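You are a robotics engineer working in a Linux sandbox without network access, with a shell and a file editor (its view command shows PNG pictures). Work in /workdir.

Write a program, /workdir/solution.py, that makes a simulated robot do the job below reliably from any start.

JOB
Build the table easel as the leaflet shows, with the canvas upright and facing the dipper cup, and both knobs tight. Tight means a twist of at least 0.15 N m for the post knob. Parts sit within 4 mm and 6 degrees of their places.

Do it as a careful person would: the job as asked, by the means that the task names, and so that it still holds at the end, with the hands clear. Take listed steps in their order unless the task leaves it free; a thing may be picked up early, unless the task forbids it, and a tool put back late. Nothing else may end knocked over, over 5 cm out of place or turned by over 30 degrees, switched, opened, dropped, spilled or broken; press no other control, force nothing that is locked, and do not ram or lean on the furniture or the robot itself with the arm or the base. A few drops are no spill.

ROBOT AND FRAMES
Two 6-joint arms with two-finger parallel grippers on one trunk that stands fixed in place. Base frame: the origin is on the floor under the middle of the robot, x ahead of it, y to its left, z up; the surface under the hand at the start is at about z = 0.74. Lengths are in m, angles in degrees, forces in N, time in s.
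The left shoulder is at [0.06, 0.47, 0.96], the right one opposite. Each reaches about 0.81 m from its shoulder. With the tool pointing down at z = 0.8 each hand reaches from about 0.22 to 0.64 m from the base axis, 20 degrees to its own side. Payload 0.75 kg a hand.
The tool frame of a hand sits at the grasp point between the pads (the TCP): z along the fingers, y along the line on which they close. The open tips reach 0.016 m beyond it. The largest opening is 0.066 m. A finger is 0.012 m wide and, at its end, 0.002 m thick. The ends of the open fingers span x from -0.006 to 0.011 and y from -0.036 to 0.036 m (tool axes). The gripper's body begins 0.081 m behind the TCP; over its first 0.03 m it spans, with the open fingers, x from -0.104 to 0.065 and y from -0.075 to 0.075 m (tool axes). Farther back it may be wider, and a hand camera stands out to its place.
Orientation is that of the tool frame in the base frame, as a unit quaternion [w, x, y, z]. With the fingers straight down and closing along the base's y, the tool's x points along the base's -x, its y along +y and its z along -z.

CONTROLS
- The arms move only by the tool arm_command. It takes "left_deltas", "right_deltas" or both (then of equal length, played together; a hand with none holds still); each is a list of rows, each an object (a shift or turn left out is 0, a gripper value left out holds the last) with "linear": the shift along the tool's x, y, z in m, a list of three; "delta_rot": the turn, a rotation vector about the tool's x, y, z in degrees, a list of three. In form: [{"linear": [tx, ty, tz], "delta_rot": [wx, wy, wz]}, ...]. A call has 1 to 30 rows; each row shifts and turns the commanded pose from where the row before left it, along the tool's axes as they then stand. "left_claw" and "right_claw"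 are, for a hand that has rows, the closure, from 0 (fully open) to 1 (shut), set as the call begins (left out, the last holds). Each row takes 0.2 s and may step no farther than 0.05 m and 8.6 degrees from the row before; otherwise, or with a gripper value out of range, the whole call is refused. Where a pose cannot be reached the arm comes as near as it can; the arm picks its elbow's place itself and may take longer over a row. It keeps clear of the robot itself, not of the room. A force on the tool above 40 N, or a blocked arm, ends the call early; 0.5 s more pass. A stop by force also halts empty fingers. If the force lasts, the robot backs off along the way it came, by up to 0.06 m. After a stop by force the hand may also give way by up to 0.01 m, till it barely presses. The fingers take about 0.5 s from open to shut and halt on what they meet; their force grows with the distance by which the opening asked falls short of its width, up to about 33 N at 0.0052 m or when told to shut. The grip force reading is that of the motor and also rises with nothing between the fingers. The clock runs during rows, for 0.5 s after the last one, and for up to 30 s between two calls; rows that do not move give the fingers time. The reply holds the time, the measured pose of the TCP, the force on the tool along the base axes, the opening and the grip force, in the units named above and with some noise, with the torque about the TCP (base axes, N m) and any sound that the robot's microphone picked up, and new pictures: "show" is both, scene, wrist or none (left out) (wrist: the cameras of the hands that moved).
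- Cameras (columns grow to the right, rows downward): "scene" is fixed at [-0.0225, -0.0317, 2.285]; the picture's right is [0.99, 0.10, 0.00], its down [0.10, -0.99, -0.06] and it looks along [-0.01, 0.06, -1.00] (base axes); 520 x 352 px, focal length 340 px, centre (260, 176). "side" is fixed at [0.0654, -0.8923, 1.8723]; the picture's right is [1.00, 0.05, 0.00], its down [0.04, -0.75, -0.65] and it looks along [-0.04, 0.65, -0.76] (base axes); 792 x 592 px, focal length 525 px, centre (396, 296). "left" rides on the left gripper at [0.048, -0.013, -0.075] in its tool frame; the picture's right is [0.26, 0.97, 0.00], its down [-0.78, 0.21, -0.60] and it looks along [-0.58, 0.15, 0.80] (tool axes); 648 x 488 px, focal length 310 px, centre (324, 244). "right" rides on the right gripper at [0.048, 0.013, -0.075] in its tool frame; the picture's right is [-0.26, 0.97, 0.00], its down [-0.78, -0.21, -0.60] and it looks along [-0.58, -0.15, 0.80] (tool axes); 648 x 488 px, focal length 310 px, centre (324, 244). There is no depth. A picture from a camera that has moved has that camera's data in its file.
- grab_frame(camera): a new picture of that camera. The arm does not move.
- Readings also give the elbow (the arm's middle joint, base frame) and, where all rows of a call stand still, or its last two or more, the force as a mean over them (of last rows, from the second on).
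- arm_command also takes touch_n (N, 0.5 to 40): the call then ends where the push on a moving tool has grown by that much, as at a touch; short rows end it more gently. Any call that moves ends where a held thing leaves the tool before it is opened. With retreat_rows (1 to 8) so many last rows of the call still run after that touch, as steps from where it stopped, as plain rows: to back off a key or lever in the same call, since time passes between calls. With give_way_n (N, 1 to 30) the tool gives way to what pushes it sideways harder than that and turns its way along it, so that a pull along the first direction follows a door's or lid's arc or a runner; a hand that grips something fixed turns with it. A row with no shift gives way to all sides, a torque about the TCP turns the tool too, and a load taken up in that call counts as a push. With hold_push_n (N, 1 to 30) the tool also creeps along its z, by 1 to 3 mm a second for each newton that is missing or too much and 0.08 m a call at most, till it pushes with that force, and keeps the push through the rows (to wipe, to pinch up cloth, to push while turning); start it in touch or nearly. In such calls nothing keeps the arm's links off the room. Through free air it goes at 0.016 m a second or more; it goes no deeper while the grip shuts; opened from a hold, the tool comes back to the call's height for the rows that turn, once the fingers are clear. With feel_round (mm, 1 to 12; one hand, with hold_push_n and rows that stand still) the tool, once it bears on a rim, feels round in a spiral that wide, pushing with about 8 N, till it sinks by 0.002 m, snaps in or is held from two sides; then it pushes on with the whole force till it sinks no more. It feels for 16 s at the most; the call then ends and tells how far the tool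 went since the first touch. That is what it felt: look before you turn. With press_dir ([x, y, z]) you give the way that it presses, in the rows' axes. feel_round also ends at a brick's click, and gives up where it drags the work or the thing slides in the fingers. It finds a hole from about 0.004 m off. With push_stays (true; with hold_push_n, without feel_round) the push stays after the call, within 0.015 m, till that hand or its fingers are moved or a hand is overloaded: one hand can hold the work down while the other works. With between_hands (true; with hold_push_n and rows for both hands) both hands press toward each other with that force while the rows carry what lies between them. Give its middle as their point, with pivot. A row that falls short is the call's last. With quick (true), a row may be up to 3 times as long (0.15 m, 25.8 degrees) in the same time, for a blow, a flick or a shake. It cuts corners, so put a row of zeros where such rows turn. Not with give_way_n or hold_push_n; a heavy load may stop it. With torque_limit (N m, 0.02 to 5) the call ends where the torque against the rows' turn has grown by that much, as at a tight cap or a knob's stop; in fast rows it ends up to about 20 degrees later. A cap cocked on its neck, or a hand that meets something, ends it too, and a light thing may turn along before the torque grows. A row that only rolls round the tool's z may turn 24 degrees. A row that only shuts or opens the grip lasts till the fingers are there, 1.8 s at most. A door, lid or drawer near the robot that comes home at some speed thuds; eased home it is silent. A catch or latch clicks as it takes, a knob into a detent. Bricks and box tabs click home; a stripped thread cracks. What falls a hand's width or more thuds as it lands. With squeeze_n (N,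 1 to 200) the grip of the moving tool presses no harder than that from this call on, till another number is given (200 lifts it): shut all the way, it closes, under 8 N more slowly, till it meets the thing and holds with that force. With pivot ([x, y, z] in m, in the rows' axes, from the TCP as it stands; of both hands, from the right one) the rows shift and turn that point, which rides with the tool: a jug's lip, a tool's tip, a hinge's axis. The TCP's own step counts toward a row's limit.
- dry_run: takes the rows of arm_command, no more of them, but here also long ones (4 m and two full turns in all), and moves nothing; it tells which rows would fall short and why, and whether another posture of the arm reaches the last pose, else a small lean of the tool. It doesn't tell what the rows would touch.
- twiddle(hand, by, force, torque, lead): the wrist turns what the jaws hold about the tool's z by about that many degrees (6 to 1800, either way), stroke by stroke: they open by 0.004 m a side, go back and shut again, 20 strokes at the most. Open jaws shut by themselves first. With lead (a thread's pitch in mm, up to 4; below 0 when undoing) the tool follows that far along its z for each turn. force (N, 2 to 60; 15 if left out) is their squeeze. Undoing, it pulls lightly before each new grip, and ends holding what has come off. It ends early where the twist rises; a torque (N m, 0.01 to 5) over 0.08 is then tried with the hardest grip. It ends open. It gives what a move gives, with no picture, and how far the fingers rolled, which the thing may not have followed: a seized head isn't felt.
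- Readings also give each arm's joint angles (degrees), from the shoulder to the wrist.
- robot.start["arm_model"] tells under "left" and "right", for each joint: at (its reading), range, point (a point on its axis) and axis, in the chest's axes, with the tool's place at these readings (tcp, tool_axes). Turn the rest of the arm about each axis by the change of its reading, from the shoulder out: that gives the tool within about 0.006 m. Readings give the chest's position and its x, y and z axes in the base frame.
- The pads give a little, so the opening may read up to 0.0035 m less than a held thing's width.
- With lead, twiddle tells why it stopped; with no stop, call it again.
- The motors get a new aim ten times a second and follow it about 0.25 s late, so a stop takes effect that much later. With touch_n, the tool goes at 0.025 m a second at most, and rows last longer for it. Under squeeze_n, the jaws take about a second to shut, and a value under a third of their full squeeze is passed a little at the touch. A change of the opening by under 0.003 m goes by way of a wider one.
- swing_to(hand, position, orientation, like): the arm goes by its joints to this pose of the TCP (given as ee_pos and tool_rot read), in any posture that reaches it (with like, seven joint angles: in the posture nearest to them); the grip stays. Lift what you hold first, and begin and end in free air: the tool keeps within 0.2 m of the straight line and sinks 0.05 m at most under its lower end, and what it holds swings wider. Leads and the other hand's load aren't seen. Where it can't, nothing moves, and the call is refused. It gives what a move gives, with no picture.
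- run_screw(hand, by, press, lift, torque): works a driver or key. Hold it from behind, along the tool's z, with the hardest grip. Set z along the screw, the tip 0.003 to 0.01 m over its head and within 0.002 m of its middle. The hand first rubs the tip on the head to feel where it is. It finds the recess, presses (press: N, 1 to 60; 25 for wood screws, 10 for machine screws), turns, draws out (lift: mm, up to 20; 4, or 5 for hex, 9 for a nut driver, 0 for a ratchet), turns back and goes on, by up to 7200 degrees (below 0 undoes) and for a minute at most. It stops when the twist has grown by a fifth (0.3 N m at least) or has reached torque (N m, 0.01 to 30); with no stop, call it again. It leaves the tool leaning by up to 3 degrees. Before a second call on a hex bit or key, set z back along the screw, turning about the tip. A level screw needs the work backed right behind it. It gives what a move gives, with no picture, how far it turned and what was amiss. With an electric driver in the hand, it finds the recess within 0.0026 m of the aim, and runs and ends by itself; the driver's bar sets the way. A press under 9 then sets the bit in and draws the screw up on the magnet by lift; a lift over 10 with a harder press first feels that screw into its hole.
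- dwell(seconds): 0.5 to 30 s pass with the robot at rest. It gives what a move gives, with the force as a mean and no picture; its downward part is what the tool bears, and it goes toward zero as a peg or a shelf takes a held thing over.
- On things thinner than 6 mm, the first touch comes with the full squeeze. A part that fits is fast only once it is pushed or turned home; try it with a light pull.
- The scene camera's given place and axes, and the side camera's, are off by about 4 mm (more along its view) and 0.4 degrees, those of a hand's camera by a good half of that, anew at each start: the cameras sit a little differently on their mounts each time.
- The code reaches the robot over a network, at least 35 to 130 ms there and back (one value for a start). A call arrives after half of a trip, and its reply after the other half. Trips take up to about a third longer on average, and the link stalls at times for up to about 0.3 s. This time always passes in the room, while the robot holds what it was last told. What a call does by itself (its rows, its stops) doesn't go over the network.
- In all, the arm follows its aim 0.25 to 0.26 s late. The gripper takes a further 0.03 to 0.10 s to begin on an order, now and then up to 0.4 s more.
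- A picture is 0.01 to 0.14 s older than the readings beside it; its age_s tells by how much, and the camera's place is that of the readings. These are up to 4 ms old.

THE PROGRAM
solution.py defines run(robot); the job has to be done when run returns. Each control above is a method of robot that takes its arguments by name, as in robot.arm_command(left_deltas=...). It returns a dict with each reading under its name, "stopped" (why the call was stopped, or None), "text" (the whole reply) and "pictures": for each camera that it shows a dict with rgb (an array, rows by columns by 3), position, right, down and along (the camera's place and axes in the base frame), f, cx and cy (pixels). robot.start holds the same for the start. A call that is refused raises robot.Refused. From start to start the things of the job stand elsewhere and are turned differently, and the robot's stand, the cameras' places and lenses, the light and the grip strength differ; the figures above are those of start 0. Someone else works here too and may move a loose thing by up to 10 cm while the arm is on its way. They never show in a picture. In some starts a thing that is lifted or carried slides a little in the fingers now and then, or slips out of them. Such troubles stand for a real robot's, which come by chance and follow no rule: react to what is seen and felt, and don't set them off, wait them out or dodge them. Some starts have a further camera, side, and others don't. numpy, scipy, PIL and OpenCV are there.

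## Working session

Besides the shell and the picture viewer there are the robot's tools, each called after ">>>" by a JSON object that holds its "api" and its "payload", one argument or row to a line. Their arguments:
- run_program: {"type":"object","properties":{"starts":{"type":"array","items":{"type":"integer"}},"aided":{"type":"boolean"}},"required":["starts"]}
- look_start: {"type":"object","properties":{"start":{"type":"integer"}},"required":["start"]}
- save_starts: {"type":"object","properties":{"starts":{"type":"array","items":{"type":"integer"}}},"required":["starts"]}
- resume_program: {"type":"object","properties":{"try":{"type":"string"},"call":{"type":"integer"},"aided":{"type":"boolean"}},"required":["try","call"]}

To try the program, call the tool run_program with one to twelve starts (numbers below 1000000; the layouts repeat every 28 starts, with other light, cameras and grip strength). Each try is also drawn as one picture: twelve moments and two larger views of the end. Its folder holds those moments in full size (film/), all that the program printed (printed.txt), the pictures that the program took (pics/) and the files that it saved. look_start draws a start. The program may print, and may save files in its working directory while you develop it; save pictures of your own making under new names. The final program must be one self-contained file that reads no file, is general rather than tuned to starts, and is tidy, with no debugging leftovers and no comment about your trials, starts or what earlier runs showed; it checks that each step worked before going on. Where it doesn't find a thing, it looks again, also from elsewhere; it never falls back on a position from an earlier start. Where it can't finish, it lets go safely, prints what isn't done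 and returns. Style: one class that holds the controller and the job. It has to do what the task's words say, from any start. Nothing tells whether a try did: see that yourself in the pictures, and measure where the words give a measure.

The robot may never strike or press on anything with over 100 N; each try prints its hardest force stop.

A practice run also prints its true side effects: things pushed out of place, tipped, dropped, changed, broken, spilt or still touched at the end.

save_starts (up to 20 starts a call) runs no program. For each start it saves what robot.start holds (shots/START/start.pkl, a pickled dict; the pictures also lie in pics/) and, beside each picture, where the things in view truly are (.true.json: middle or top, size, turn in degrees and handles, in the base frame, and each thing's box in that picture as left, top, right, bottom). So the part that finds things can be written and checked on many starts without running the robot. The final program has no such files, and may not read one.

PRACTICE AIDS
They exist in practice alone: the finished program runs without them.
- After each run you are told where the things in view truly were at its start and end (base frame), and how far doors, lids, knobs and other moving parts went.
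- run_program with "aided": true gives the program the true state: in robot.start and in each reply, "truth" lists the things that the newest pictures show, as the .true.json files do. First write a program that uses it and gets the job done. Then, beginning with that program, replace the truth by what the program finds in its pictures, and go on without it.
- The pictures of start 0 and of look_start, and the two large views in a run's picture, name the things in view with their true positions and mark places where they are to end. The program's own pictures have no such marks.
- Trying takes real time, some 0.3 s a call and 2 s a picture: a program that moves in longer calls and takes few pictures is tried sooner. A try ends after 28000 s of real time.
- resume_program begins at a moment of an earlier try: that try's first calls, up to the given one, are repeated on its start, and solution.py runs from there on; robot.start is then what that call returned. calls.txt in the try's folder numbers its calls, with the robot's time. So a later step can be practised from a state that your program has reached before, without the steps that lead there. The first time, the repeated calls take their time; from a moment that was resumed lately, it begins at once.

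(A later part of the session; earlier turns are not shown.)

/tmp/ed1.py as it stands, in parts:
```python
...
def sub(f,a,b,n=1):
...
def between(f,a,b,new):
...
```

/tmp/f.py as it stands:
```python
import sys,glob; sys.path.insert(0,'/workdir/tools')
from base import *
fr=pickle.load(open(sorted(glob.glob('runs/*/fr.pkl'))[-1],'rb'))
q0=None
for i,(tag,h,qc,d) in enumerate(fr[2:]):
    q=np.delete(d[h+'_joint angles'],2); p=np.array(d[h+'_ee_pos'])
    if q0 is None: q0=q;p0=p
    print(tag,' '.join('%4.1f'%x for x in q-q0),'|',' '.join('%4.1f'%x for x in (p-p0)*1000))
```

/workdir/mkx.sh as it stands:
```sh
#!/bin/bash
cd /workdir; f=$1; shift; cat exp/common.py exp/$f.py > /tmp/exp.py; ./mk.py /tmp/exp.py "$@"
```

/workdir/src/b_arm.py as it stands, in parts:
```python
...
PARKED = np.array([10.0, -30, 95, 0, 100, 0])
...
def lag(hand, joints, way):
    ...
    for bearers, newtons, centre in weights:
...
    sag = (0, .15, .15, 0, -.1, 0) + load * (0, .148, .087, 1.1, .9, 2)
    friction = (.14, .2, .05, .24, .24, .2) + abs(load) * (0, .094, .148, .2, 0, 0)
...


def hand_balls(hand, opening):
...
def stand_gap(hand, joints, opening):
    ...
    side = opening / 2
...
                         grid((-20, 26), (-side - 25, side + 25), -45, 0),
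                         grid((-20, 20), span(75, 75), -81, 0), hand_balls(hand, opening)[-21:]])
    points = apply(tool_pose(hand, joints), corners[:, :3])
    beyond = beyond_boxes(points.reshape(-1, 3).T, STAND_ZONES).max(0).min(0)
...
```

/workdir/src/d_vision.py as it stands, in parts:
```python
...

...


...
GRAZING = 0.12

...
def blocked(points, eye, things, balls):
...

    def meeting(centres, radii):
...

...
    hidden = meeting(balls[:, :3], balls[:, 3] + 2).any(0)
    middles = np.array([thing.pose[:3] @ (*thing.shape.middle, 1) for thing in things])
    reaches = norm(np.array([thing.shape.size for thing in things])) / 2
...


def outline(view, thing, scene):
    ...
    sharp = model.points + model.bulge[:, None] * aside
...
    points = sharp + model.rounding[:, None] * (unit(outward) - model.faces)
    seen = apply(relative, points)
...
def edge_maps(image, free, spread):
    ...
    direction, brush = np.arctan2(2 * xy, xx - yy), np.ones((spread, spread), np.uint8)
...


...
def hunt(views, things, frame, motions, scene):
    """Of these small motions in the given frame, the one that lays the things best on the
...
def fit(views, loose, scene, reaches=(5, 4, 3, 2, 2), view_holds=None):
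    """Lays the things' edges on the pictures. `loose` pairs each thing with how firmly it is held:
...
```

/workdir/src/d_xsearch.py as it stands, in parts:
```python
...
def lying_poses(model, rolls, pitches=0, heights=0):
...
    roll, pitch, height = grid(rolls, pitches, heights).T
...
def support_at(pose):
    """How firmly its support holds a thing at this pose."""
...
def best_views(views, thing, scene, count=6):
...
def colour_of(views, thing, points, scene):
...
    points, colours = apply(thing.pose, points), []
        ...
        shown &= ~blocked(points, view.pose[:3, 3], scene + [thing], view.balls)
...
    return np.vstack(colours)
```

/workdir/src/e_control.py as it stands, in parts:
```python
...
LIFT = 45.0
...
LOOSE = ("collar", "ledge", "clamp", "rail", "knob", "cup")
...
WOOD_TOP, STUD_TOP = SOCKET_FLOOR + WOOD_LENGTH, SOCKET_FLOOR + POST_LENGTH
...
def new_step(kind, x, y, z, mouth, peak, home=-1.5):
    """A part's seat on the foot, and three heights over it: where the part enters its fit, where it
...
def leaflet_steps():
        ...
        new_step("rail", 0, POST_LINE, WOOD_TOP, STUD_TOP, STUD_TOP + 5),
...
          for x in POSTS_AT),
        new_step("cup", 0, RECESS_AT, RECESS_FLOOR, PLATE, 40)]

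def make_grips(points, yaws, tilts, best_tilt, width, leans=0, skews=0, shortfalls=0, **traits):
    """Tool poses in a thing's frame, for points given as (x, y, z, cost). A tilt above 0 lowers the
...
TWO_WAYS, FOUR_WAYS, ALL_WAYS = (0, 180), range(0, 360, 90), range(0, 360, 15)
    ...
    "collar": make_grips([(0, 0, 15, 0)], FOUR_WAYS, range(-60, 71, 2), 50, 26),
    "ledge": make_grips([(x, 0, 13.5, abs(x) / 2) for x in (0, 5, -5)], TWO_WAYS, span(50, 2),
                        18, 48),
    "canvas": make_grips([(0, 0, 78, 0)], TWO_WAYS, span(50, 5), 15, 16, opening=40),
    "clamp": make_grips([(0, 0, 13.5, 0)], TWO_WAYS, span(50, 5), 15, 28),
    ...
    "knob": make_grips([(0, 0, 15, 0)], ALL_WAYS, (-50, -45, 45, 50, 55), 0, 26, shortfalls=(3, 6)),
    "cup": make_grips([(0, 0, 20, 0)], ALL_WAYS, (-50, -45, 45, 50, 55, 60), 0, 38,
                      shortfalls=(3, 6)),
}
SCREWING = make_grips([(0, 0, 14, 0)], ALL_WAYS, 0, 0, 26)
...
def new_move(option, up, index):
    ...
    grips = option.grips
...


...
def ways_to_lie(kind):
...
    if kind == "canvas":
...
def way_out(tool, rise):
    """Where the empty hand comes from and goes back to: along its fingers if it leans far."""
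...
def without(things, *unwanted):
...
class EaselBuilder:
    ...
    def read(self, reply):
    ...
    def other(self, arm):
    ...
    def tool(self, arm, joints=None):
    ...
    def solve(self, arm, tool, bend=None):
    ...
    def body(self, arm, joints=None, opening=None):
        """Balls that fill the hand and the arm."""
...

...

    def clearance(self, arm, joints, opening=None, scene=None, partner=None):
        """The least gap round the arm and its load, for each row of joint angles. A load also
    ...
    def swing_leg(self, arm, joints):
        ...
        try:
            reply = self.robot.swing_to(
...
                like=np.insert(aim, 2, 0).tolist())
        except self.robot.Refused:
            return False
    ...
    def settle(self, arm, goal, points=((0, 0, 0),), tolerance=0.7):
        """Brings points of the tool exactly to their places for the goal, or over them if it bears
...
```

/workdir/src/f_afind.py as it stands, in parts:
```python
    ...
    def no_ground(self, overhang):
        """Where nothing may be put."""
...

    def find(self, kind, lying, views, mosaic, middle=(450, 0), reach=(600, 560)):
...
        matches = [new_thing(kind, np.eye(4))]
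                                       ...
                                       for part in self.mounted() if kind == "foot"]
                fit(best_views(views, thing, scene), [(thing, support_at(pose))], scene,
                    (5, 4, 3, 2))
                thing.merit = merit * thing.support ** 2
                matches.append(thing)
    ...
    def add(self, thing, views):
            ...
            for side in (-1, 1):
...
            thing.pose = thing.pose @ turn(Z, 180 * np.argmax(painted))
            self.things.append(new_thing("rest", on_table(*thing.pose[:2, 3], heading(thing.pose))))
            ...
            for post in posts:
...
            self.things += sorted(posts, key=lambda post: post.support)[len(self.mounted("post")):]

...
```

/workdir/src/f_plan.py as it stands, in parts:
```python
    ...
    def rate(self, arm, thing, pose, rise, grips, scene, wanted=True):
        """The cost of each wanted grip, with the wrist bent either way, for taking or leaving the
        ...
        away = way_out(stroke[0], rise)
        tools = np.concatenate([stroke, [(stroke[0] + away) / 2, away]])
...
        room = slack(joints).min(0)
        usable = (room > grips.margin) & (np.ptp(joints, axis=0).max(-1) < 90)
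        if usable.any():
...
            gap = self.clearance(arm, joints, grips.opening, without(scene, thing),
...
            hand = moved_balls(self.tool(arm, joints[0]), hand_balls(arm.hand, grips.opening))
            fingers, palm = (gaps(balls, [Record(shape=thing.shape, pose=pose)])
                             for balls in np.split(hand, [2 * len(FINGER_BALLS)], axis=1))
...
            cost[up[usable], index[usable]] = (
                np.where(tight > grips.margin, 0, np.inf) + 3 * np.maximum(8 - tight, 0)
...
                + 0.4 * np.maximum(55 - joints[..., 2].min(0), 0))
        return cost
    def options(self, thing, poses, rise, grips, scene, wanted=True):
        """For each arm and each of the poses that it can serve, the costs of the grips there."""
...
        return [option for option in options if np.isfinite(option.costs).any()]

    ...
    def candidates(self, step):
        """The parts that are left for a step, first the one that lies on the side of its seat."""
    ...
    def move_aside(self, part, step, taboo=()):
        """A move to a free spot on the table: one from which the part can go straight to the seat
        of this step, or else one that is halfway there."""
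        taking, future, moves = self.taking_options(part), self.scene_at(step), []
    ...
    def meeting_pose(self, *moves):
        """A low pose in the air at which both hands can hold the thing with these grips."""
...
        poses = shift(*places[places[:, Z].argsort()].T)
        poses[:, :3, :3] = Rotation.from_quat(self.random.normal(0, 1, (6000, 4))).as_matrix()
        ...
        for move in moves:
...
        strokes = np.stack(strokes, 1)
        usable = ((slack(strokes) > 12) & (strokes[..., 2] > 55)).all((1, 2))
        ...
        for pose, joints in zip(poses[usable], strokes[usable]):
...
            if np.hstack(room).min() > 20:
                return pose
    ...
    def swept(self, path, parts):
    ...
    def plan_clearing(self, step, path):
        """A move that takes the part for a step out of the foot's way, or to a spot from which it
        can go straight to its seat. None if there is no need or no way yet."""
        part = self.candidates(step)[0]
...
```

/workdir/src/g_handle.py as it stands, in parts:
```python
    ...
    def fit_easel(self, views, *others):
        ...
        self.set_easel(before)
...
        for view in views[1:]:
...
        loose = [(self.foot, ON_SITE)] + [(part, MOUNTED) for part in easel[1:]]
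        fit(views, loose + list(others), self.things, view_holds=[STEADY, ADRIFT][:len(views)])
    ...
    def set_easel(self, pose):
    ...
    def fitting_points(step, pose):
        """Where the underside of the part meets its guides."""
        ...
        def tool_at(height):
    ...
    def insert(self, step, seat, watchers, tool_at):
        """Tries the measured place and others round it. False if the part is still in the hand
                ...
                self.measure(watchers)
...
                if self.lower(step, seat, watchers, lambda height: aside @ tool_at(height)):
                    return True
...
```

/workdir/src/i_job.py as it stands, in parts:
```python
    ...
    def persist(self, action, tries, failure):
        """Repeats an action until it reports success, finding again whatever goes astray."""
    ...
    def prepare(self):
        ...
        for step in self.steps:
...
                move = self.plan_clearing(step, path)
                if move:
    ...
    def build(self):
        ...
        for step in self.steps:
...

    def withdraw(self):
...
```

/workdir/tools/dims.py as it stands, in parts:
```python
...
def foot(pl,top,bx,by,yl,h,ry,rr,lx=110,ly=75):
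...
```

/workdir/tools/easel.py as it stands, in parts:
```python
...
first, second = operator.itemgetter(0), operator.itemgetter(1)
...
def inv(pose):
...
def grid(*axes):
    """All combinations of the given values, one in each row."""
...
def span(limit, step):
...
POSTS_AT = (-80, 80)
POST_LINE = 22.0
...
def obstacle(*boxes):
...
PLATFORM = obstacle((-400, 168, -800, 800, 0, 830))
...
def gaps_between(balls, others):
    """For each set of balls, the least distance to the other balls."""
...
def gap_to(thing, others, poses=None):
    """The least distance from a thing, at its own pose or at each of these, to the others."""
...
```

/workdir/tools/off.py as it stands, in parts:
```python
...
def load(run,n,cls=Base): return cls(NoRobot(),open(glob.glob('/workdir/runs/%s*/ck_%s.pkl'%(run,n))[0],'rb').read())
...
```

```bash
cd /workdir && cat > /tmp/tidy1.py <<'EOF'
exec(open('/tmp/ed1.py').read())
f='src/b_arm.py'
sub(f,'''        load[:bearers] += (np.cross(centre - pivots, (0, 0, -newtons / 1000)) * axes).sum(1)[:bearers]
''','''        torques = np.cross(centre - pivots, (0, 0, -newtons / 1000))
        load[:bearers] += (torques * axes).sum(1)[:bearers]
''')
sub(f,'''    corners = np.vstack([
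        grid((-6, 11), (-side - 3, side + 3), 16, 0), grid((-20, 26), (-side - 25, side + 25), -45, 0),
        grid((-20, 20), span(75, 75), -81, 0), hand_balls(hand, opening)[-21:]])
''','''    corners = np.vstack([grid((-6, 11), (-side - 3, side + 3), 16, 0),
                         grid((-20, 26), (-side - 25, side + 25), -45, 0),
                         grid((-20, 20), span(75, 75), -81, 0), hand_balls(hand, opening)[-21:]])
''')
f='src/d_vision.py'
between(f,'# How firmly a camera','GRAZING =','''def firmness(*play):
    """How firmly a camera or a thing is held, from its play along and about its own axes."""
    return np.diag(1 / np.array(play))


STEADY = firmness(.25, .25, .25, .07, .07, .07)
ADRIFT = firmness(2, 2, 2, .4, .4, .4)
UNKNOWN = firmness(30, 30, 30, 8, 8, 8)
ASKEW = firmness(4, 4, 4, 2, 2, 2)
ON_TABLE = firmness(8, 8, .7, .2, .2, 8)
ON_SITE = firmness(3, 3, 1.5, .4, .4, 1.5)
MOUNTED = firmness(.4, .4, .5, .4, .4, 1.5)
BETWEEN_PADS = firmness(2, .7, 2, .6, 2, .6)
''')
sub(f,'''    hidden = meeting(balls[:, :3], balls[:, 3] + 2).any(0) if len(balls) else np.zeros(len(rays), bool)
''','''    balls = np.reshape(balls, (-1, 4))
    hidden = meeting(balls[:, :3], balls[:, 3] + 2).any(0)
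''')
sub(f,'''    outward = np.where(silhouette[:, None], aside * (aside * model.faces).sum(1)[:, None], model.faces)
''','''    sideways = aside * (aside * model.faces).sum(1)[:, None]
    outward = np.where(silhouette[:, None], sideways, model.faces)
''')
sub(f,'''    maps = (strength * np.clip(4 * np.cos(direction - k * np.pi / 6) - 2.6, 0, 1) for k in range(12))
    return np.array([cv2.GaussianBlur(cv2.dilate(m.astype(np.uint8), brush), (0, 0), 1) for m in maps])
''','''    shares = (np.clip(4 * np.cos(direction - k * np.pi / 6) - 2.6, 0, 1) for k in range(12))
    maps = (cv2.dilate((strength * share).astype(np.uint8), brush) for share in shares)
    return np.array([cv2.GaussianBlur(layer, (0, 0), 1) for layer in maps])
''')
f='src/d_xsearch.py'
sub(f,'"""Poses of a model over a level spot: rolled over, propped up at one end or lying on something."""','"""Poses of a model over a level spot: rolled over, propped up at one end or raised."""')
sub(f,'"""The colour at these points of a thing, in proportion to the middling colour of each picture."""','"""The colour at these points of a thing, relative to the middling colour of each picture."""')
sub(f,'''        at = tuple(pixels[shown].T[::-1])
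        colours.append(view.image[at][view.free[at]] / np.median(view.image[view.free][::17], axis=0))
''','''        at, middling = tuple(pixels[shown].T[::-1]), np.median(view.image[view.free][::17], axis=0)
        colours.append(view.image[at][view.free[at]] / middling)
''')
f='src/e_control.py'
sub(f,'''        *(new_step("knob", x, POST_LINE, WOOD_TOP + 12, STUD_TOP, STUD_TOP + 5, 4.5) for x in POSTS_AT),
''','''        *(new_step("knob", x, POST_LINE, WOOD_TOP + 12, STUD_TOP, STUD_TOP + 5, home=4.5)
          for x in POSTS_AT),
''')
sub(f,'''    "ledge": make_grips([(x, 0, 13.5, abs(x) / 2) for x in (0, 5, -5)], TWO_WAYS, span(50, 2), 18, 48),
''','''    "ledge": make_grips([(x, 0, 13.5, abs(x) / 2) for x in (0, 5, -5)], TWO_WAYS, span(50, 2),
                        18, 48),
''')
sub(f,'''    "cup": make_grips([(0, 0, 20, 0)], ALL_WAYS, (-50, -45, 45, 50, 55, 60), 0, 38, shortfalls=(3, 6)),
''','''    "cup": make_grips([(0, 0, 20, 0)], ALL_WAYS, (-50, -45, 45, 50, 55, 60), 0, 38,
                      shortfalls=(3, 6)),
''')
sub(f,'''    return Record(arm=option.arm, thing=option.thing, goal=option.pose, cost=option.costs[up, index],
                  bend=1 - 2 * up, grip=grips.tool[index], sink=grips.sink[index], width=grips.width,
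                  opening=grips.opening, final=True)
''','''    return Record(arm=option.arm, thing=option.thing, goal=option.pose, final=True,
                  cost=option.costs[up, index], bend=1 - 2 * up, grip=grips.tool[index],
                  sink=grips.sink[index], width=grips.width, opening=grips.opening)
''')
sub(f,'"""Groups of the poses over a spot on the table in which a thing may be found, the likelier first."""','"""Groups of the poses in which a thing may lie on a spot of the table, the likelier first."""')
sub(f,'''            reply = self.robot.swing_to(hand=arm.hand, position=(tool[:3, 3] / 1000).tolist(),
                                        orientation=[w, x, y, z], like=np.insert(aim, 2, 0).tolist())
''','''            reply = self.robot.swing_to(
                hand=arm.hand, position=(tool[:3, 3] / 1000).tolist(), orientation=[w, x, y, z],
                like=np.insert(aim, 2, 0).tolist())
''')
f='src/f_afind.py'
sub(f,'''        return [PLATFORM, self.table_ends, obstacle((-400, self.front - overhang, -900, 900, 0, 830))]
''','''        off_the_edge = obstacle((-400, self.front - overhang, -900, 900, 0, 830))
        return [PLATFORM, self.table_ends, off_the_edge]
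''')
sub(f,'"""The best match for a thing of this kind that lies this way where no known thing stands."""','"""The best match for a thing of this kind that lies this way, clear of known things."""')
sub(f,'''                fit(best_views(views, thing, scene), [(thing, support_at(pose))], scene, (5, 4, 3, 2))
''','''                fit(best_views(views, thing, scene), [(thing, support_at(pose))], scene,
                    (5, 4, 3, 2))
''')
sub(f,'''                colours = colour_of(views, thing, grid(span(50, 5), 8.5 * side, range(25, 85, 5)),
                                    self.things) + 0.01
                painted.append((np.log(colours[:, 2] / colours[:, 0]) > 0.3).sum() / (len(colours) + 20))
''','''                face = grid(span(50, 5), 8.5 * side, range(25, 85, 5))
                red, _, blue = colour_of(views, thing, face, self.things).T + 0.01
                painted.append((np.log(blue / red) > 0.3).sum() / (len(blue) + 20))
''')
sub(f,'''                fit(best_views(views, post, self.things), [(post, ON_TABLE)], self.things, (4, 3, 2))
''','''                nearest = best_views(views, post, self.things)
                fit(nearest, [(post, ON_TABLE)], self.things, (4, 3, 2))
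''')
f='src/f_plan.py'
sub(f,'''        joints = self.solve(arm, np.concatenate([stroke, [(stroke[0] + away) / 2, away]]), 1 - 2 * up)
''','''        tools = np.concatenate([stroke, [(stroke[0] + away) / 2, away]])
        joints = self.solve(arm, tools, 1 - 2 * up)
''')
sub(f,'''            joints, resting = joints[:, usable], self.body(self.other(arm), PARKED)
            gap = self.clearance(arm, joints, grips.opening, without(scene, thing), resting)
''','''            joints, room = joints[:, usable], room[usable]
            gap = self.clearance(arm, joints, grips.opening, without(scene, thing),
                                 self.parked_partner(arm))
''')
sub(f,'''            tight = np.min([gap.min(0) - grips.berth, gap[-1] - 8, 2 * fingers - 2, palm - 3], axis=0)
''','''            tight = np.min([gap.min(0) - grips.berth, gap[-1] - 8, 2 * fingers - 2, palm - 3], 0)
''')
sub(f,'''                + np.maximum(14 - room[usable], 0) + 10 * np.maximum(3 - np.minimum(tight, room[usable]), 0)
''','''                + np.maximum(14 - room, 0) + 10 * np.maximum(3 - np.minimum(tight, room), 0)
''')
sub(f,'''        options = [Record(arm=arm, thing=thing, pose=pose, grips=grips,
                          costs=self.rate(arm, thing, pose, rise, grips, scene, wanted) + grips.cost)
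                   for arm in self.arms.values() for pose in poses]
''','''        options = []
        for arm, pose in itertools.product(self.arms.values(), poses):
            costs = grips.cost + self.rate(arm, thing, pose, rise, grips, scene, wanted)
            options.append(Record(arm=arm, thing=thing, pose=pose, grips=grips, costs=costs))
''')
sub(f,'''"""A move to a free spot on the table: one from which the part can go straight to the seat of
        this step, or else''','''"""A move to a free spot on the table: one from which the part can go straight to the seat
        of this step, or else''')
sub(f,'''        part, places = moves[0].thing, self.random.uniform((280, -200, 840), (520, 200, 1120), (6000, 3))
''','''        part = moves[0].thing
        places = self.random.uniform((280, -200, 840), (520, 200, 1120), (6000, 3))
''')
sub(f,'''            tools = poses @ move.grip
            strokes.append(self.solve(move.arm, np.stack([tools, way_out(tools, LIFT)], 1), move.bend))
''','''            tools = np.stack([poses @ move.grip, way_out(poses @ move.grip, LIFT)], 1)
            strokes.append(self.solve(move.arm, tools, move.bend))
''')
sub(f,'''            bodies = [self.body(move.arm, own, move.opening) for move, own in zip(moves, joints)]
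            room = [gap_to(part, others, pose), gaps_between(bodies[0], bodies[1].reshape(-1, 4)) + 15]
            room += [self.clearance(move.arm, own, move.opening, others, self.body(self.other(move.arm), PARKED))
                     for move, own in zip(moves, joints)]
''','''            bodies, room = [], [gap_to(part, others, pose)]
            for move, own in zip(moves, joints):
                bodies.append(self.body(move.arm, own, move.opening))
                room.append(self.clearance(move.arm, own, move.opening, others,
                                           self.parked_partner(move.arm)))
            room.append(gaps_between(bodies[0], bodies[1].reshape(-1, 4)) + 15)
''')
sub(f,'''"""A move that takes the part for a step out of the foot's way, or to a spot from which it can
        go straight''','''"""A move that takes the part for a step out of the foot's way, or to a spot from which it
        can go straight''')
sub('src/e_control.py','''    def clearance(self, arm, joints''','''    def parked_partner(self, arm):
        return self.body(self.other(arm), PARKED)

    def clearance(self, arm, joints''')
f='src/g_handle.py'
sub(f,'''        self.set_easel(hunt(views[:1], easel, views[0].pose, sideways, self.things) @ self.foot.pose)
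        for view in views[1:]:
            error = hunt([view], easel + [thing for thing, _ in others], view.pose, sideways, self.things)
            view.pose = inv(error) @ view.pose
''','''        self.set_easel(hunt(views[:1], easel, views[0].pose, sideways, self.things) @ before)
        in_sight = easel + [thing for thing, _ in others]
        for view in views[1:]:
            view.pose = inv(hunt([view], in_sight, view.pose, sideways, self.things)) @ view.pose
''')
sub(f,'''                self.settle(arm, aside @ tool_at(step.entry + 2), self.fitting_points(step, arm.hold))
''','''                points = self.fitting_points(step, arm.hold)
                self.settle(arm, aside @ tool_at(step.entry + 2), points)
''')
f='src/i_job.py'
sub(f,'''            if not step.prepared or step.kind in LOOSE and self.swept(path, self.candidates(step)[:1]):
''','''            in_the_way = step.kind in LOOSE and self.swept(path, self.candidates(step)[:1])
            if in_the_way or not step.prepared:
''')
sub(f,'''            self.persist(functools.partial(self.advance, step), 8, f"the {step.kind} does not go in")
''','''            advance = functools.partial(self.advance, step)
            self.persist(advance, 8, f"the {step.kind} does not go in")
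''')
EOF
python3 /tmp/tidy1.py && awk 'length>100 {print FILENAME":"FNR": "$0}' src/*.py; ./mk.py && time ./vm 3 12
```

```text
3 ok 673 calls 1565 s cruise 12 [20. 10.] cup routes 61 tries 1156 cpu 57
12 ok 700 calls 1629 s seek routes 65 tries 959 cpu 56
real	0m59.380s
user	1m44.196s
sys	0m9.697s
```

```bash
cd /workdir && cp -r src /tmp/src_041 && ./mkx.sh full
```

```text
(no output)
```

>>> {"api": "run_program", "payload": {
  "starts": [163,164,165,166,167,168,169,170,171,172,173,174],
  "aided": true
}}

```text
start 163: the program ran to its end; ended at 1567 s after 837 calls; force stops 0; side effects: none; picture: runs/041_start163/film.png
truly, at the start (base frame, m): easel foot middle [0.435, 0.093, 0.759], turned -90.0 degrees; easel post middle [0.429, 0.395, 0.851], turned -95.0 degrees; square collar middle [0.559, 0.143, 0.753], turned 118.0 degrees; easel post middle [0.423, 0.325, 0.851], turned -95.0 degrees; square collar middle [0.714, 0.338, 0.753], turned 152.0 degrees; grooved ledge middle [0.299, 0.393, 0.748], turned 103.0 degrees; landscape canvas middle [0.501, -0.209, 0.791], turned -79.0 degrees; clamp bar middle [0.306, 0.125, 0.748], turned -100.0 degrees; head rail middle [0.301, -0.136, 0.746], turned -120.0 degrees; dipper cup middle [0.522, 0.282, 0.754], turned -52.0 degrees; post knob middle [0.422, -0.104, 0.748], turned 1.0 degrees; post knob middle [0.423, -0.227, 0.748], turned 57.0 degrees; post holder middle [0.426, 0.36, 0.753], turned -95.0 degrees; canvas rest middle [0.501, -0.209, 0.748], turned -79.0 degrees; long frame moulding middle [0.42, 0.691, 0.751], turned -2.0 degrees
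truly, at the end (base frame, m): easel foot middle [0.353, 0.01, 0.759], turned -88.0 degrees; easel post middle [0.373, 0.091, 0.855], turned 91.0 degrees; square collar middle [0.378, -0.069, 0.791], turned -179.0 degrees; easel post middle [0.378, -0.069, 0.855], turned 90.0 degrees; square collar middle [0.373, 0.091, 0.791], turned -178.0 degrees; grooved ledge middle [0.366, 0.011, 0.812], turned -88.0 degrees; landscape canvas middle [0.376, 0.011, 0.86], turned -89.0 degrees; clamp bar middle [0.376, 0.011, 0.909], turned 92.0 degrees; head rail middle [0.375, 0.011, 0.942], turned -88.0 degrees; dipper cup middle [0.31, 0.008, 0.766], turned 32.0 degrees; post knob middle [0.373, 0.091, 0.956], turned 69.0 degrees; post knob middle [0.378, -0.069, 0.956], turned -51.0 degrees; manikin forearm middle [0.445, -0.51, 0.784], turned -90.0 degrees
Looking again: the foot is not where it was.
! REFUSED 354 swing_to it found no way there; nothing moved [58.75167215084292, 24.16992649633181, 0.0, 98.432
The easel is built.

start 164: the program ran to its end; ended at 1601 s after 837 calls; force stops 0; side effects: none; picture: runs/041_start164/film.png
truly, at the start (base frame, m): easel foot middle [0.447, 0.019, 0.759], turned 94.0 degrees; easel post middle [0.605, 0.216, 0.851], turned -60.0 degrees; square collar middle [0.609, 0.049, 0.753], turned 179.0 degrees; easel post middle [0.639, 0.155, 0.851], turned -60.0 degrees; square collar middle [0.262, 0.109, 0.753], turned 136.0 degrees; grooved ledge middle [0.441, 0.276, 0.748], turned 133.0 degrees; landscape canvas middle [0.466, -0.29, 0.791], turned -86.0 degrees; clamp bar middle [0.332, -0.238, 0.748], turned -94.0 degrees; head rail middle [0.275, -0.297, 0.746], turned -95.0 degrees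; dipper cup middle [0.326, -0.088, 0.754], turned 169.0 degrees; post knob middle [0.48, -0.2, 0.748], turned 83.0 degrees; post knob middle [0.47, -0.133, 0.748], turned 131.0 degrees; canvas rest middle [0.466, -0.29, 0.748], turned -86.0 degrees; post holder middle [0.622, 0.185, 0.753], turned -60.0 degrees
truly, at the end (base frame, m): easel foot middle [0.349, 0.004, 0.759], turned -92.0 degrees; easel post middle [0.369, -0.077, 0.855], turned 176.0 degrees; square collar middle [0.368, -0.077, 0.791], turned -2.0 degrees; easel post middle [0.374, 0.083, 0.855], turned -93.0 degrees; square collar middle [0.374, 0.083, 0.791], turned 177.0 degrees; grooved ledge middle [0.361, 0.003, 0.812], turned -92.0 degrees; landscape canvas middle [0.371, 0.003, 0.86], turned -92.0 degrees; clamp bar middle [0.371, 0.003, 0.909], turned 88.0 degrees; head rail middle [0.372, 0.002, 0.942], turned 88.0 degrees; dipper cup middle [0.306, 0.006, 0.766], turned 141.0 degrees; post knob middle [0.369, -0.077, 0.956], turned -14.0 degrees; post knob middle [0.374, 0.083, 0.956], turned 27.0 degrees
The easel is built.

start 165: the program ran to its end; ended at 1537 s after 830 calls; force stops 0; side effects: none; picture: runs/041_start165/film.png
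truly, at the start (base frame, m): easel foot middle [0.485, 0.028, 0.759], turned -75.0 degrees; easel post middle [0.514, 0.295, 0.851], turned -79.0 degrees; square collar middle [0.616, 0.244, 0.753], turned -5.0 degrees; easel post middle [0.527, 0.226, 0.851], turned -79.0 degrees; square collar middle [0.586, 0.417, 0.753], turned -31.0 degrees; grooved ledge middle [0.361, 0.294, 0.748], turned 118.0 degrees; landscape canvas middle [0.587, -0.209, 0.791], turned -108.0 degrees; clamp bar middle [0.482, -0.231, 0.748], turned 85.0 degrees; head rail middle [0.315, -0.123, 0.746], turned -103.0 degrees; dipper cup middle [0.314, 0.032, 0.754], turned 25.0 degrees; post knob middle [0.414, -0.22, 0.748], turned 87.0 degrees; post knob middle [0.623, 0.143, 0.748], turned 102.0 degrees; post holder middle [0.52, 0.261, 0.753], turned -79.0 degrees
truly, at the end (base frame, m): easel foot middle [0.345, 0.002, 0.759], turned -89.0 degrees; easel post middle [0.366, 0.083, 0.855], turned 180.0 degrees; square collar middle [0.368, -0.078, 0.791], turned 1.0 degrees; easel post middle [0.368, -0.077, 0.855], turned 179.0 degrees; square collar middle [0.366, 0.083, 0.791], turned -179.0 degrees; grooved ledge middle [0.357, 0.002, 0.812], turned -89.0 degrees; landscape canvas middle [0.367, 0.003, 0.86], turned -89.0 degrees; clamp bar middle [0.367, 0.003, 0.909], turned -89.0 degrees; head rail middle [0.367, 0.003, 0.942], turned -89.0 degrees; dipper cup middle [0.301, 0.002, 0.766], turned -157.0 degrees; post knob middle [0.368, -0.077, 0.956], turned -12.0 degrees; post knob middle [0.366, 0.083, 0.956], turned 173.0 degrees
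The easel is built.

start 166: the program ran to its end; ended at 1598 s after 833 calls; force stops 0; side effects: none; picture: runs/041_start166/film.png
truly, at the start (base frame, m): easel foot middle [0.462, -0.033, 0.759], turned 88.0 degrees; easel post middle [0.649, 0.161, 0.851], turned -118.0 degrees; square collar middle [0.52, 0.2, 0.753], turned 32.0 degrees; easel post middle [0.616, 0.099, 0.851], turned -118.0 degrees; square collar middle [0.596, 0.363, 0.753], turned 140.0 degrees; grooved ledge middle [0.351, 0.272, 0.748], turned 82.0 degrees; landscape canvas middle [0.605, -0.343, 0.791], turned -99.0 degrees; clamp bar middle [0.422, -0.336, 0.748], turned -103.0 degrees; head rail middle [0.338, -0.098, 0.746], turned -90.0 degrees; dipper cup middle [0.428, 0.12, 0.754], turned -13.0 degrees; post knob middle [0.601, -0.184, 0.748], turned -55.0 degrees; post knob middle [0.443, -0.187, 0.748], turned 150.0 degrees; post holder middle [0.632, 0.13, 0.753], turned -118.0 degrees; canvas rest middle [0.605, -0.343, 0.748], turned -99.0 degrees
truly, at the end (base frame, m): easel foot middle [0.357, 0.003, 0.759], turned -88.0 degrees; easel post middle [0.381, -0.077, 0.855], turned 180.0 degrees; square collar middle [0.38, -0.077, 0.791], turned 91.0 degrees; easel post middle [0.376, 0.083, 0.855], turned -179.0 degrees; square collar middle [0.376, 0.083, 0.791], turned 91.0 degrees; grooved ledge middle [0.368, 0.003, 0.812], turned -88.0 degrees; landscape canvas middle [0.378, 0.003, 0.86], turned -88.0 degrees; clamp bar middle [0.378, 0.003, 0.909], turned 92.0 degrees; head rail middle [0.379, 0.004, 0.942], turned -88.0 degrees; dipper cup middle [0.313, 0.001, 0.766], turned -28.0 degrees; post knob middle [0.376, 0.083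, 0.956], turned 10.0 degrees; post knob middle [0.381, -0.077, 0.956], turned -39.0 degrees
The easel is built.

start 167: the program ran to its end; ended at 1474 s after 778 calls; force stops 0; side effects: none; picture: runs/041_start167/film.png
truly, at the start (base frame, m): easel foot middle [0.423, 0.025, 0.759], turned -84.0 degrees; easel post middle [0.607, 0.141, 0.851], turned -70.0 degrees; square collar middle [0.306, 0.267, 0.753], turned -165.0 degrees; easel post middle [0.631, 0.075, 0.851], turned -70.0 degrees; square collar middle [0.3, 0.098, 0.753], turned -176.0 degrees; grooved ledge middle [0.411, 0.293, 0.748], turned 83.0 degrees; landscape canvas middle [0.543, -0.224, 0.791], turned -81.0 degrees; clamp bar middle [0.449, -0.372, 0.748], turned -89.0 degrees; head rail middle [0.343, -0.251, 0.746], turned -96.0 degrees; dipper cup middle [0.265, -0.038, 0.754], turned 17.0 degrees; post knob middle [0.547, -0.02, 0.748], turned -53.0 degrees; post knob middle [0.463, -0.165, 0.748], turned 67.0 degrees; canvas rest middle [0.543, -0.224, 0.748], turned -81.0 degrees
truly, at the end (base frame, m): easel foot middle [0.343, 0.002, 0.759], turned -91.0 degrees; easel post middle [0.364, -0.078, 0.855], turned -92.0 degrees; square collar middle [0.366, 0.082, 0.791], turned -91.0 degrees; easel post middle [0.366, 0.082, 0.855], turned -92.0 degrees; square collar middle [0.364, -0.078, 0.791], turned -1.0 degrees; grooved ledge middle [0.355, 0.002, 0.812], turned -91.0 degrees; landscape canvas middle [0.365, 0.002, 0.86], turned -91.0 degrees; clamp bar middle [0.365, 0.002, 0.909], turned -91.0 degrees; head rail middle [0.365, 0.002, 0.942], turned 90.0 degrees; dipper cup middle [0.299, 0.002, 0.768], turned 12.0 degrees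; post knob middle [0.364, -0.078, 0.956], turned -29.0 degrees
The easel is built.

start 168: the program ran to its end; ended at 1676 s after 902 calls; force stops 0; side effects: none; picture: runs/041_start168/film.png
truly, at the start (base frame, m): easel foot middle [0.54, -0.014, 0.759], turned 92.0 degrees; easel post middle [0.609, 0.274, 0.851], turned -75.0 degrees; square collar middle [0.265, 0.368, 0.753], turned 90.0 degrees; easel post middle [0.627, 0.206, 0.851], turned -75.0 degrees; square collar middle [0.513, 0.167, 0.753], turned -35.0 degrees; grooved ledge middle [0.335, 0.044, 0.748], turned -13.0 degrees; landscape canvas middle [0.568, -0.229, 0.791], turned -82.0 degrees; clamp bar middle [0.336, -0.156, 0.748], turned -90.0 degrees; head rail middle [0.257, -0.156, 0.746], turned 97.0 degrees; dipper cup middle [0.348, 0.252, 0.754], turned -31.0 degrees; post knob middle [0.462, -0.17, 0.748], turned 167.0 degrees; post knob middle [0.405, -0.151, 0.748], turned -161.0 degrees; post holder middle [0.618, 0.24, 0.753], turned -75.0 degrees
truly, at the end (base frame, m): easel foot middle [0.333, 0.005, 0.759], turned -90.0 degrees; easel post middle [0.355, 0.084, 0.855], turned -180.0 degrees; square collar middle [0.355, 0.085, 0.791], turned -90.0 degrees; easel post middle [0.355, -0.075, 0.855], turned 178.0 degrees; square collar middle [0.355, -0.075, 0.791], turned -90.0 degrees; grooved ledge middle [0.345, 0.005, 0.812], turned -90.0 degrees; landscape canvas middle [0.356, 0.005, 0.86], turned -90.0 degrees; clamp bar middle [0.355, 0.005, 0.909], turned -90.0 degrees; head rail middle [0.355, 0.004, 0.942], turned -90.0 degrees; dipper cup middle [0.29, 0.004, 0.766], turned -41.0 degrees; post knob middle [0.355, -0.075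, 0.956], turned 59.0 degrees; post knob middle [0.355, 0.084, 0.956], turned 5.0 degrees
   STOPPED 465 arm_command stopped in row 9 (left hand): the held thing left the tool; the commanded pose is n
Looking again: the ledge slipped out of the fingers.
The easel is built.

start 169: the program ran to its end; ended at 1514 s after 809 calls; force stops 0; side effects: none; picture: runs/041_start169/film.png
truly, at the start (base frame, m): easel foot middle [0.443, 0.043, 0.759], turned -89.0 degrees; easel post middle [0.511, 0.359, 0.851], turned -100.0 degrees; square collar middle [0.673, 0.261, 0.753], turned 124.0 degrees; easel post middle [0.499, 0.29, 0.851], turned -100.0 degrees; square collar middle [0.592, 0.185, 0.753], turned 128.0 degrees; grooved ledge middle [0.374, 0.399, 0.748], turned -91.0 degrees; landscape canvas middle [0.508, -0.146, 0.791], turned -73.0 degrees; clamp bar middle [0.368, -0.194, 0.748], turned -96.0 degrees; head rail middle [0.289, -0.165, 0.746], turned 96.0 degrees; dipper cup middle [0.288, 0.088, 0.754], turned 148.0 degrees; post knob middle [0.585, 0.032, 0.748], turned -165.0 degrees; post knob middle [0.515, -0.34, 0.748], turned 47.0 degrees; canvas rest middle [0.508, -0.146, 0.748], turned -73.0 degrees; post holder middle [0.505, 0.325, 0.753], turned -100.0 degrees
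truly, at the end (base frame, m): easel foot middle [0.346, 0.008, 0.759], turned -88.0 degrees; easel post middle [0.372, -0.071, 0.855], turned -89.0 degrees; square collar middle [0.365, 0.089, 0.791], turned -178.0 degrees; easel post middle [0.365, 0.09, 0.855], turned -88.0 degrees; square collar middle [0.371, -0.071, 0.791], turned 92.0 degrees; grooved ledge middle [0.359, 0.009, 0.812], turned -88.0 degrees; landscape canvas middle [0.368, 0.009, 0.86], turned -88.0 degrees; clamp bar middle [0.369, 0.009, 0.909], turned -88.0 degrees; head rail middle [0.369, 0.009, 0.942], turned -87.0 degrees; dipper cup middle [0.302, 0.006, 0.766], turned 129.0 degrees; post knob middle [0.365, 0.09, 0.956], turned -9.0 degrees; post knob middle [0.372, -0.071, 0.956], turned 137.0 degrees
The easel is built.

start 170: the program ran to its end; ended at 1384 s after 742 calls; force stops 0; side effects: none; picture: runs/041_start170/film.png
truly, at the start (base frame, m): easel foot middle [0.369, 0.048, 0.759], turned -103.0 degrees; easel post middle [0.58, 0.251, 0.851], turned -107.0 degrees; square collar middle [0.46, 0.269, 0.753], turned -157.0 degrees; easel post middle [0.559, 0.184, 0.851], turned -107.0 degrees; square collar middle [0.376, 0.229, 0.753], turned -143.0 degrees; grooved ledge middle [0.377, 0.399, 0.748], turned 48.0 degrees; landscape canvas middle [0.519, -0.185, 0.791], turned -92.0 degrees; clamp bar middle [0.473, -0.321, 0.748], turned 163.0 degrees; head rail middle [0.286, -0.153, 0.746], turned -171.0 degrees; dipper cup middle [0.224, 0.194, 0.754], turned 30.0 degrees; post knob middle [0.526, -0.069, 0.748], turned 117.0 degrees; post knob middle [0.515, -0.015, 0.748], turned -76.0 degrees; canvas rest middle [0.519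, -0.185, 0.748], turned -92.0 degrees; post holder middle [0.57, 0.217, 0.753], turned -107.0 degrees; leaflet middle [0.704, -0.105, 0.873], turned -87.0 degrees
truly, at the end (base frame, m): easel foot middle [0.334, 0.0, 0.759], turned -90.0 degrees; easel post middle [0.356, 0.08, 0.855], turned 179.0 degrees; square collar middle [0.356, 0.08, 0.791], turned -90.0 degrees; easel post middle [0.355, -0.08, 0.855], turned 178.0 degrees; square collar middle [0.355, -0.08, 0.791], turned -1.0 degrees; grooved ledge middle [0.346, 0.0, 0.812], turned -91.0 degrees; landscape canvas middle [0.356, 0.0, 0.86], turned -91.0 degrees; clamp bar middle [0.356, 0.0, 0.909], turned -90.0 degrees; head rail middle [0.356, 0.0, 0.942], turned -90.0 degrees; dipper cup middle [0.29, 0.001, 0.766], turned -160.0 degrees; post knob middle [0.355, -0.08, 0.956], turned -164.0 degrees; post knob middle [0.356, 0.08, 0.956], turned 80.0 degrees; manikin forearm middle [0.395, -0.56, 0.784], turned -90.0 degrees
The easel is built.

start 171: the program ran to its end; ended at 1624 s after 865 calls; force stops 0; side effects: none; picture: runs/041_start171/film.png
truly, at the start (base frame, m): easel foot middle [0.57, 0.024, 0.759], turned -84.0 degrees; easel post middle [0.59, 0.298, 0.851], turned -84.0 degrees; square collar middle [0.508, 0.336, 0.753], turned -13.0 degrees; easel post middle [0.598, 0.228, 0.851], turned -84.0 degrees; square collar middle [0.371, 0.13, 0.753], turned 59.0 degrees; grooved ledge middle [0.379, 0.313, 0.748], turned 61.0 degrees; landscape canvas middle [0.589, -0.217, 0.791], turned -72.0 degrees; clamp bar middle [0.322, -0.292, 0.748], turned -71.0 degrees; head rail middle [0.418, -0.178, 0.746], turned 93.0 degrees; dipper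 cup middle [0.388, -0.034, 0.754], turned -76.0 degrees; post knob middle [0.305, -0.09, 0.748], turned 98.0 degrees; post knob middle [0.664, -0.225, 0.748], turned 2.0 degrees; canvas rest middle [0.589, -0.217, 0.748], turned -72.0 degrees; post holder middle [0.594, 0.263, 0.753], turned -84.0 degrees
truly, at the end (base frame, m): easel foot middle [0.349, 0.008, 0.759], turned -87.0 degrees; easel post middle [0.368, 0.088, 0.855], turned -178.0 degrees; square collar middle [0.368, 0.088, 0.791], turned -87.0 degrees; easel post middle [0.375, -0.071, 0.855], turned -179.0 degrees; square collar middle [0.375, -0.071, 0.791], turned -178.0 degrees; grooved ledge middle [0.361, 0.008, 0.812], turned -87.0 degrees; landscape canvas middle [0.371, 0.008, 0.86], turned -88.0 degrees; clamp bar middle [0.371, 0.009, 0.909], turned 93.0 degrees; head rail middle [0.371, 0.009, 0.942], turned -87.0 degrees; dipper cup middle [0.306, 0.006, 0.766], turned 95.0 degrees; post knob middle [0.367, 0.088, 0.956], turned -99.0 degrees; post knob middle [0.375, -0.071, 0.956], turned 170.0 degrees
Looking again: the ledge is not where it was.
The easel is built.

start 172: the program ran to its end; ended at 1502 s after 816 calls; force stops 0; side effects: none; picture: runs/041_start172/film.png
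truly, at the start (base frame, m): easel foot middle [0.416, 0.017, 0.759], turned -93.0 degrees; easel post middle [0.436, 0.312, 0.851], turned -96.0 degrees; square collar middle [0.525, 0.222, 0.753], turned 107.0 degrees; easel post middle [0.429, 0.242, 0.851], turned -96.0 degrees; square collar middle [0.256, 0.269, 0.753], turned -84.0 degrees; grooved ledge middle [0.531, 0.395, 0.748], turned -176.0 degrees; landscape canvas middle [0.382, -0.222, 0.791], turned -104.0 degrees; clamp bar middle [0.286, -0.305, 0.748], turned 86.0 degrees; head rail middle [0.221, -0.195, 0.746], turned -87.0 degrees; dipper cup middle [0.286, 0.15, 0.754], turned -8.0 degrees; post knob middle [0.55, -0.196, 0.748], turned 68.0 degrees; post knob middle [0.283, 0.03, 0.748], turned -137.0 degrees; post holder middle [0.433, 0.277, 0.753], turned -96.0 degrees; canvas rest middle [0.382, -0.222, 0.748], turned -104.0 degrees; leaflet middle [0.701, -0.174, 0.873], turned -84.0 degrees
truly, at the end (base frame, m): easel foot middle [0.343, 0.001, 0.759], turned -89.0 degrees; easel post middle [0.364, 0.081, 0.855], turned 90.0 degrees; square collar middle [0.367, -0.078, 0.791], turned 91.0 degrees; easel post middle [0.367, -0.078, 0.855], turned -180.0 degrees; square collar middle [0.364, 0.081, 0.791], turned 92.0 degrees; grooved ledge middle [0.356, 0.001, 0.812], turned -89.0 degrees; landscape canvas middle [0.366, 0.002, 0.86], turned -89.0 degrees; clamp bar middle [0.366, 0.001, 0.909], turned -89.0 degrees; head rail middle [0.366, 0.002, 0.942], turned -88.0 degrees; dipper cup middle [0.3, -0.001, 0.766], turned 65.0 degrees; post knob middle [0.368, -0.078, 0.956], turned -25.0 degrees; post knob middle [0.364, 0.081, 0.956], turned 23.0 degrees; manikin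 forearm middle [0.395, -0.56, 0.784], turned -90.0 degrees
The easel is built.

start 173: the program ran to its end; ended at 1551 s after 799 calls; force stops 0; side effects: none; picture: runs/041_start173/film.png
truly, at the start (base frame, m): easel foot middle [0.411, 0.011, 0.759], turned 178.0 degrees; easel post middle [0.657, 0.216, 0.851], turned -81.0 degrees; square collar middle [0.595, 0.016, 0.753], turned -18.0 degrees; easel post middle [0.667, 0.147, 0.851], turned -81.0 degrees; square collar middle [0.249, 0.198, 0.753], turned 64.0 degrees; grooved ledge middle [0.464, 0.374, 0.748], turned -89.0 degrees; landscape canvas middle [0.439, -0.276, 0.791], turned -109.0 degrees; clamp bar middle [0.511, -0.115, 0.748], turned 178.0 degrees; head rail middle [0.351, -0.324, 0.746], turned -91.0 degrees; dipper cup middle [0.341, 0.161, 0.754], turned -79.0 degrees; post knob middle [0.247, 0.048, 0.748], turned -54.0 degrees; post knob middle [0.536, -0.2, 0.748], turned 110.0 degrees; canvas rest middle [0.439, -0.276, 0.748], turned -109.0 degrees; leaflet middle [0.744, -0.157, 0.873], turned -96.0 degrees
truly, at the end (base frame, m): easel foot middle [0.345, 0.0, 0.759], turned -93.0 degrees; easel post middle [0.362, -0.081, 0.855], turned 175.0 degrees; square collar middle [0.362, -0.081, 0.791], turned 87.0 degrees; easel post middle [0.371, 0.079, 0.855], turned 175.0 degrees; square collar middle [0.371, 0.079, 0.791], turned 177.0 degrees; grooved ledge middle [0.357, 0.0, 0.812], turned -93.0 degrees; landscape canvas middle [0.367, -0.001, 0.86], turned -93.0 degrees; clamp bar middle [0.366, -0.001, 0.909], turned -93.0 degrees; head rail middle [0.366, -0.001, 0.942], turned 87.0 degrees; dipper cup middle [0.301, 0.002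, 0.766], turned -96.0 degrees; post knob middle [0.371, 0.079, 0.956], turned -158.0 degrees; post knob middle [0.362, -0.081, 0.956], turned 17.0 degrees
The easel is built.

start 174: the program ran to its end; ended at 925 s after 487 calls; force stops 0; side effects: none; picture: runs/041_start174/film.png
truly, at the start (base frame, m): easel foot middle [0.498, -0.05, 0.759], turned -90.0 degrees; easel post middle [0.492, 0.242, 0.851], turned -67.0 degrees; square collar middle [0.33, -0.076, 0.753], turned -130.0 degrees; easel post middle [0.519, 0.177, 0.851], turned -67.0 degrees; square collar middle [0.643, -0.025, 0.753], turned 1.0 degrees; grooved ledge middle [0.348, 0.261, 0.748], turned 78.0 degrees; landscape canvas middle [0.613, -0.334, 0.791], turned -54.0 degrees; clamp bar middle [0.444, -0.314, 0.748], turned -99.0 degrees; head rail middle [0.33, -0.235, 0.746], turned 88.0 degrees; dipper cup middle [0.38, 0.086, 0.754], turned -92.0 degrees; post knob middle [0.522, -0.432, 0.748], turned 133.0 degrees; post knob middle [0.58, -0.231, 0.748], turned -120.0 degrees; post holder middle [0.505, 0.21, 0.753], turned -67.0 degrees; canvas rest middle [0.613, -0.334, 0.748], turned -54.0 degrees; leaflet middle [0.805, -0.118, 0.873], turned -91.0 degrees
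truly, at the end (base frame, m): easel foot middle [0.364, -0.013, 0.759], turned -90.0 degrees; easel post middle [0.386, 0.066, 0.855], turned -180.0 degrees; square collar middle [0.387, -0.093, 0.791], turned 90.0 degrees; easel post middle [0.387, -0.094, 0.855], turned -180.0 degrees; grooved ledge middle [0.377, -0.014, 0.812], turned -89.0 degrees; landscape canvas middle [0.613, -0.334, 0.791], turned -54.0 degrees; clamp bar middle [0.444, -0.314, 0.748], turned -99.0 degrees; head rail middle [0.373, -0.378, 0.746], turned -90.0 degrees; dipper cup middle [0.423, 0.152, 0.754], turned 169.0 degrees; post knob middle [0.522, -0.432, 0.748], turned 133.0 degrees; post knob middle [0.295, 0.124, 0.748], turned -67.0 degrees
Looking again: the collar is not where it was.
! REFUSED 327 swing_to it found no way there; nothing moved [-4.977640260484352, -73.53434210364465, 0.0, 83.8
Stopped: the canvas cannot be reached.
Not done: canvas, clamp, rail, knob, knob, cup.
```

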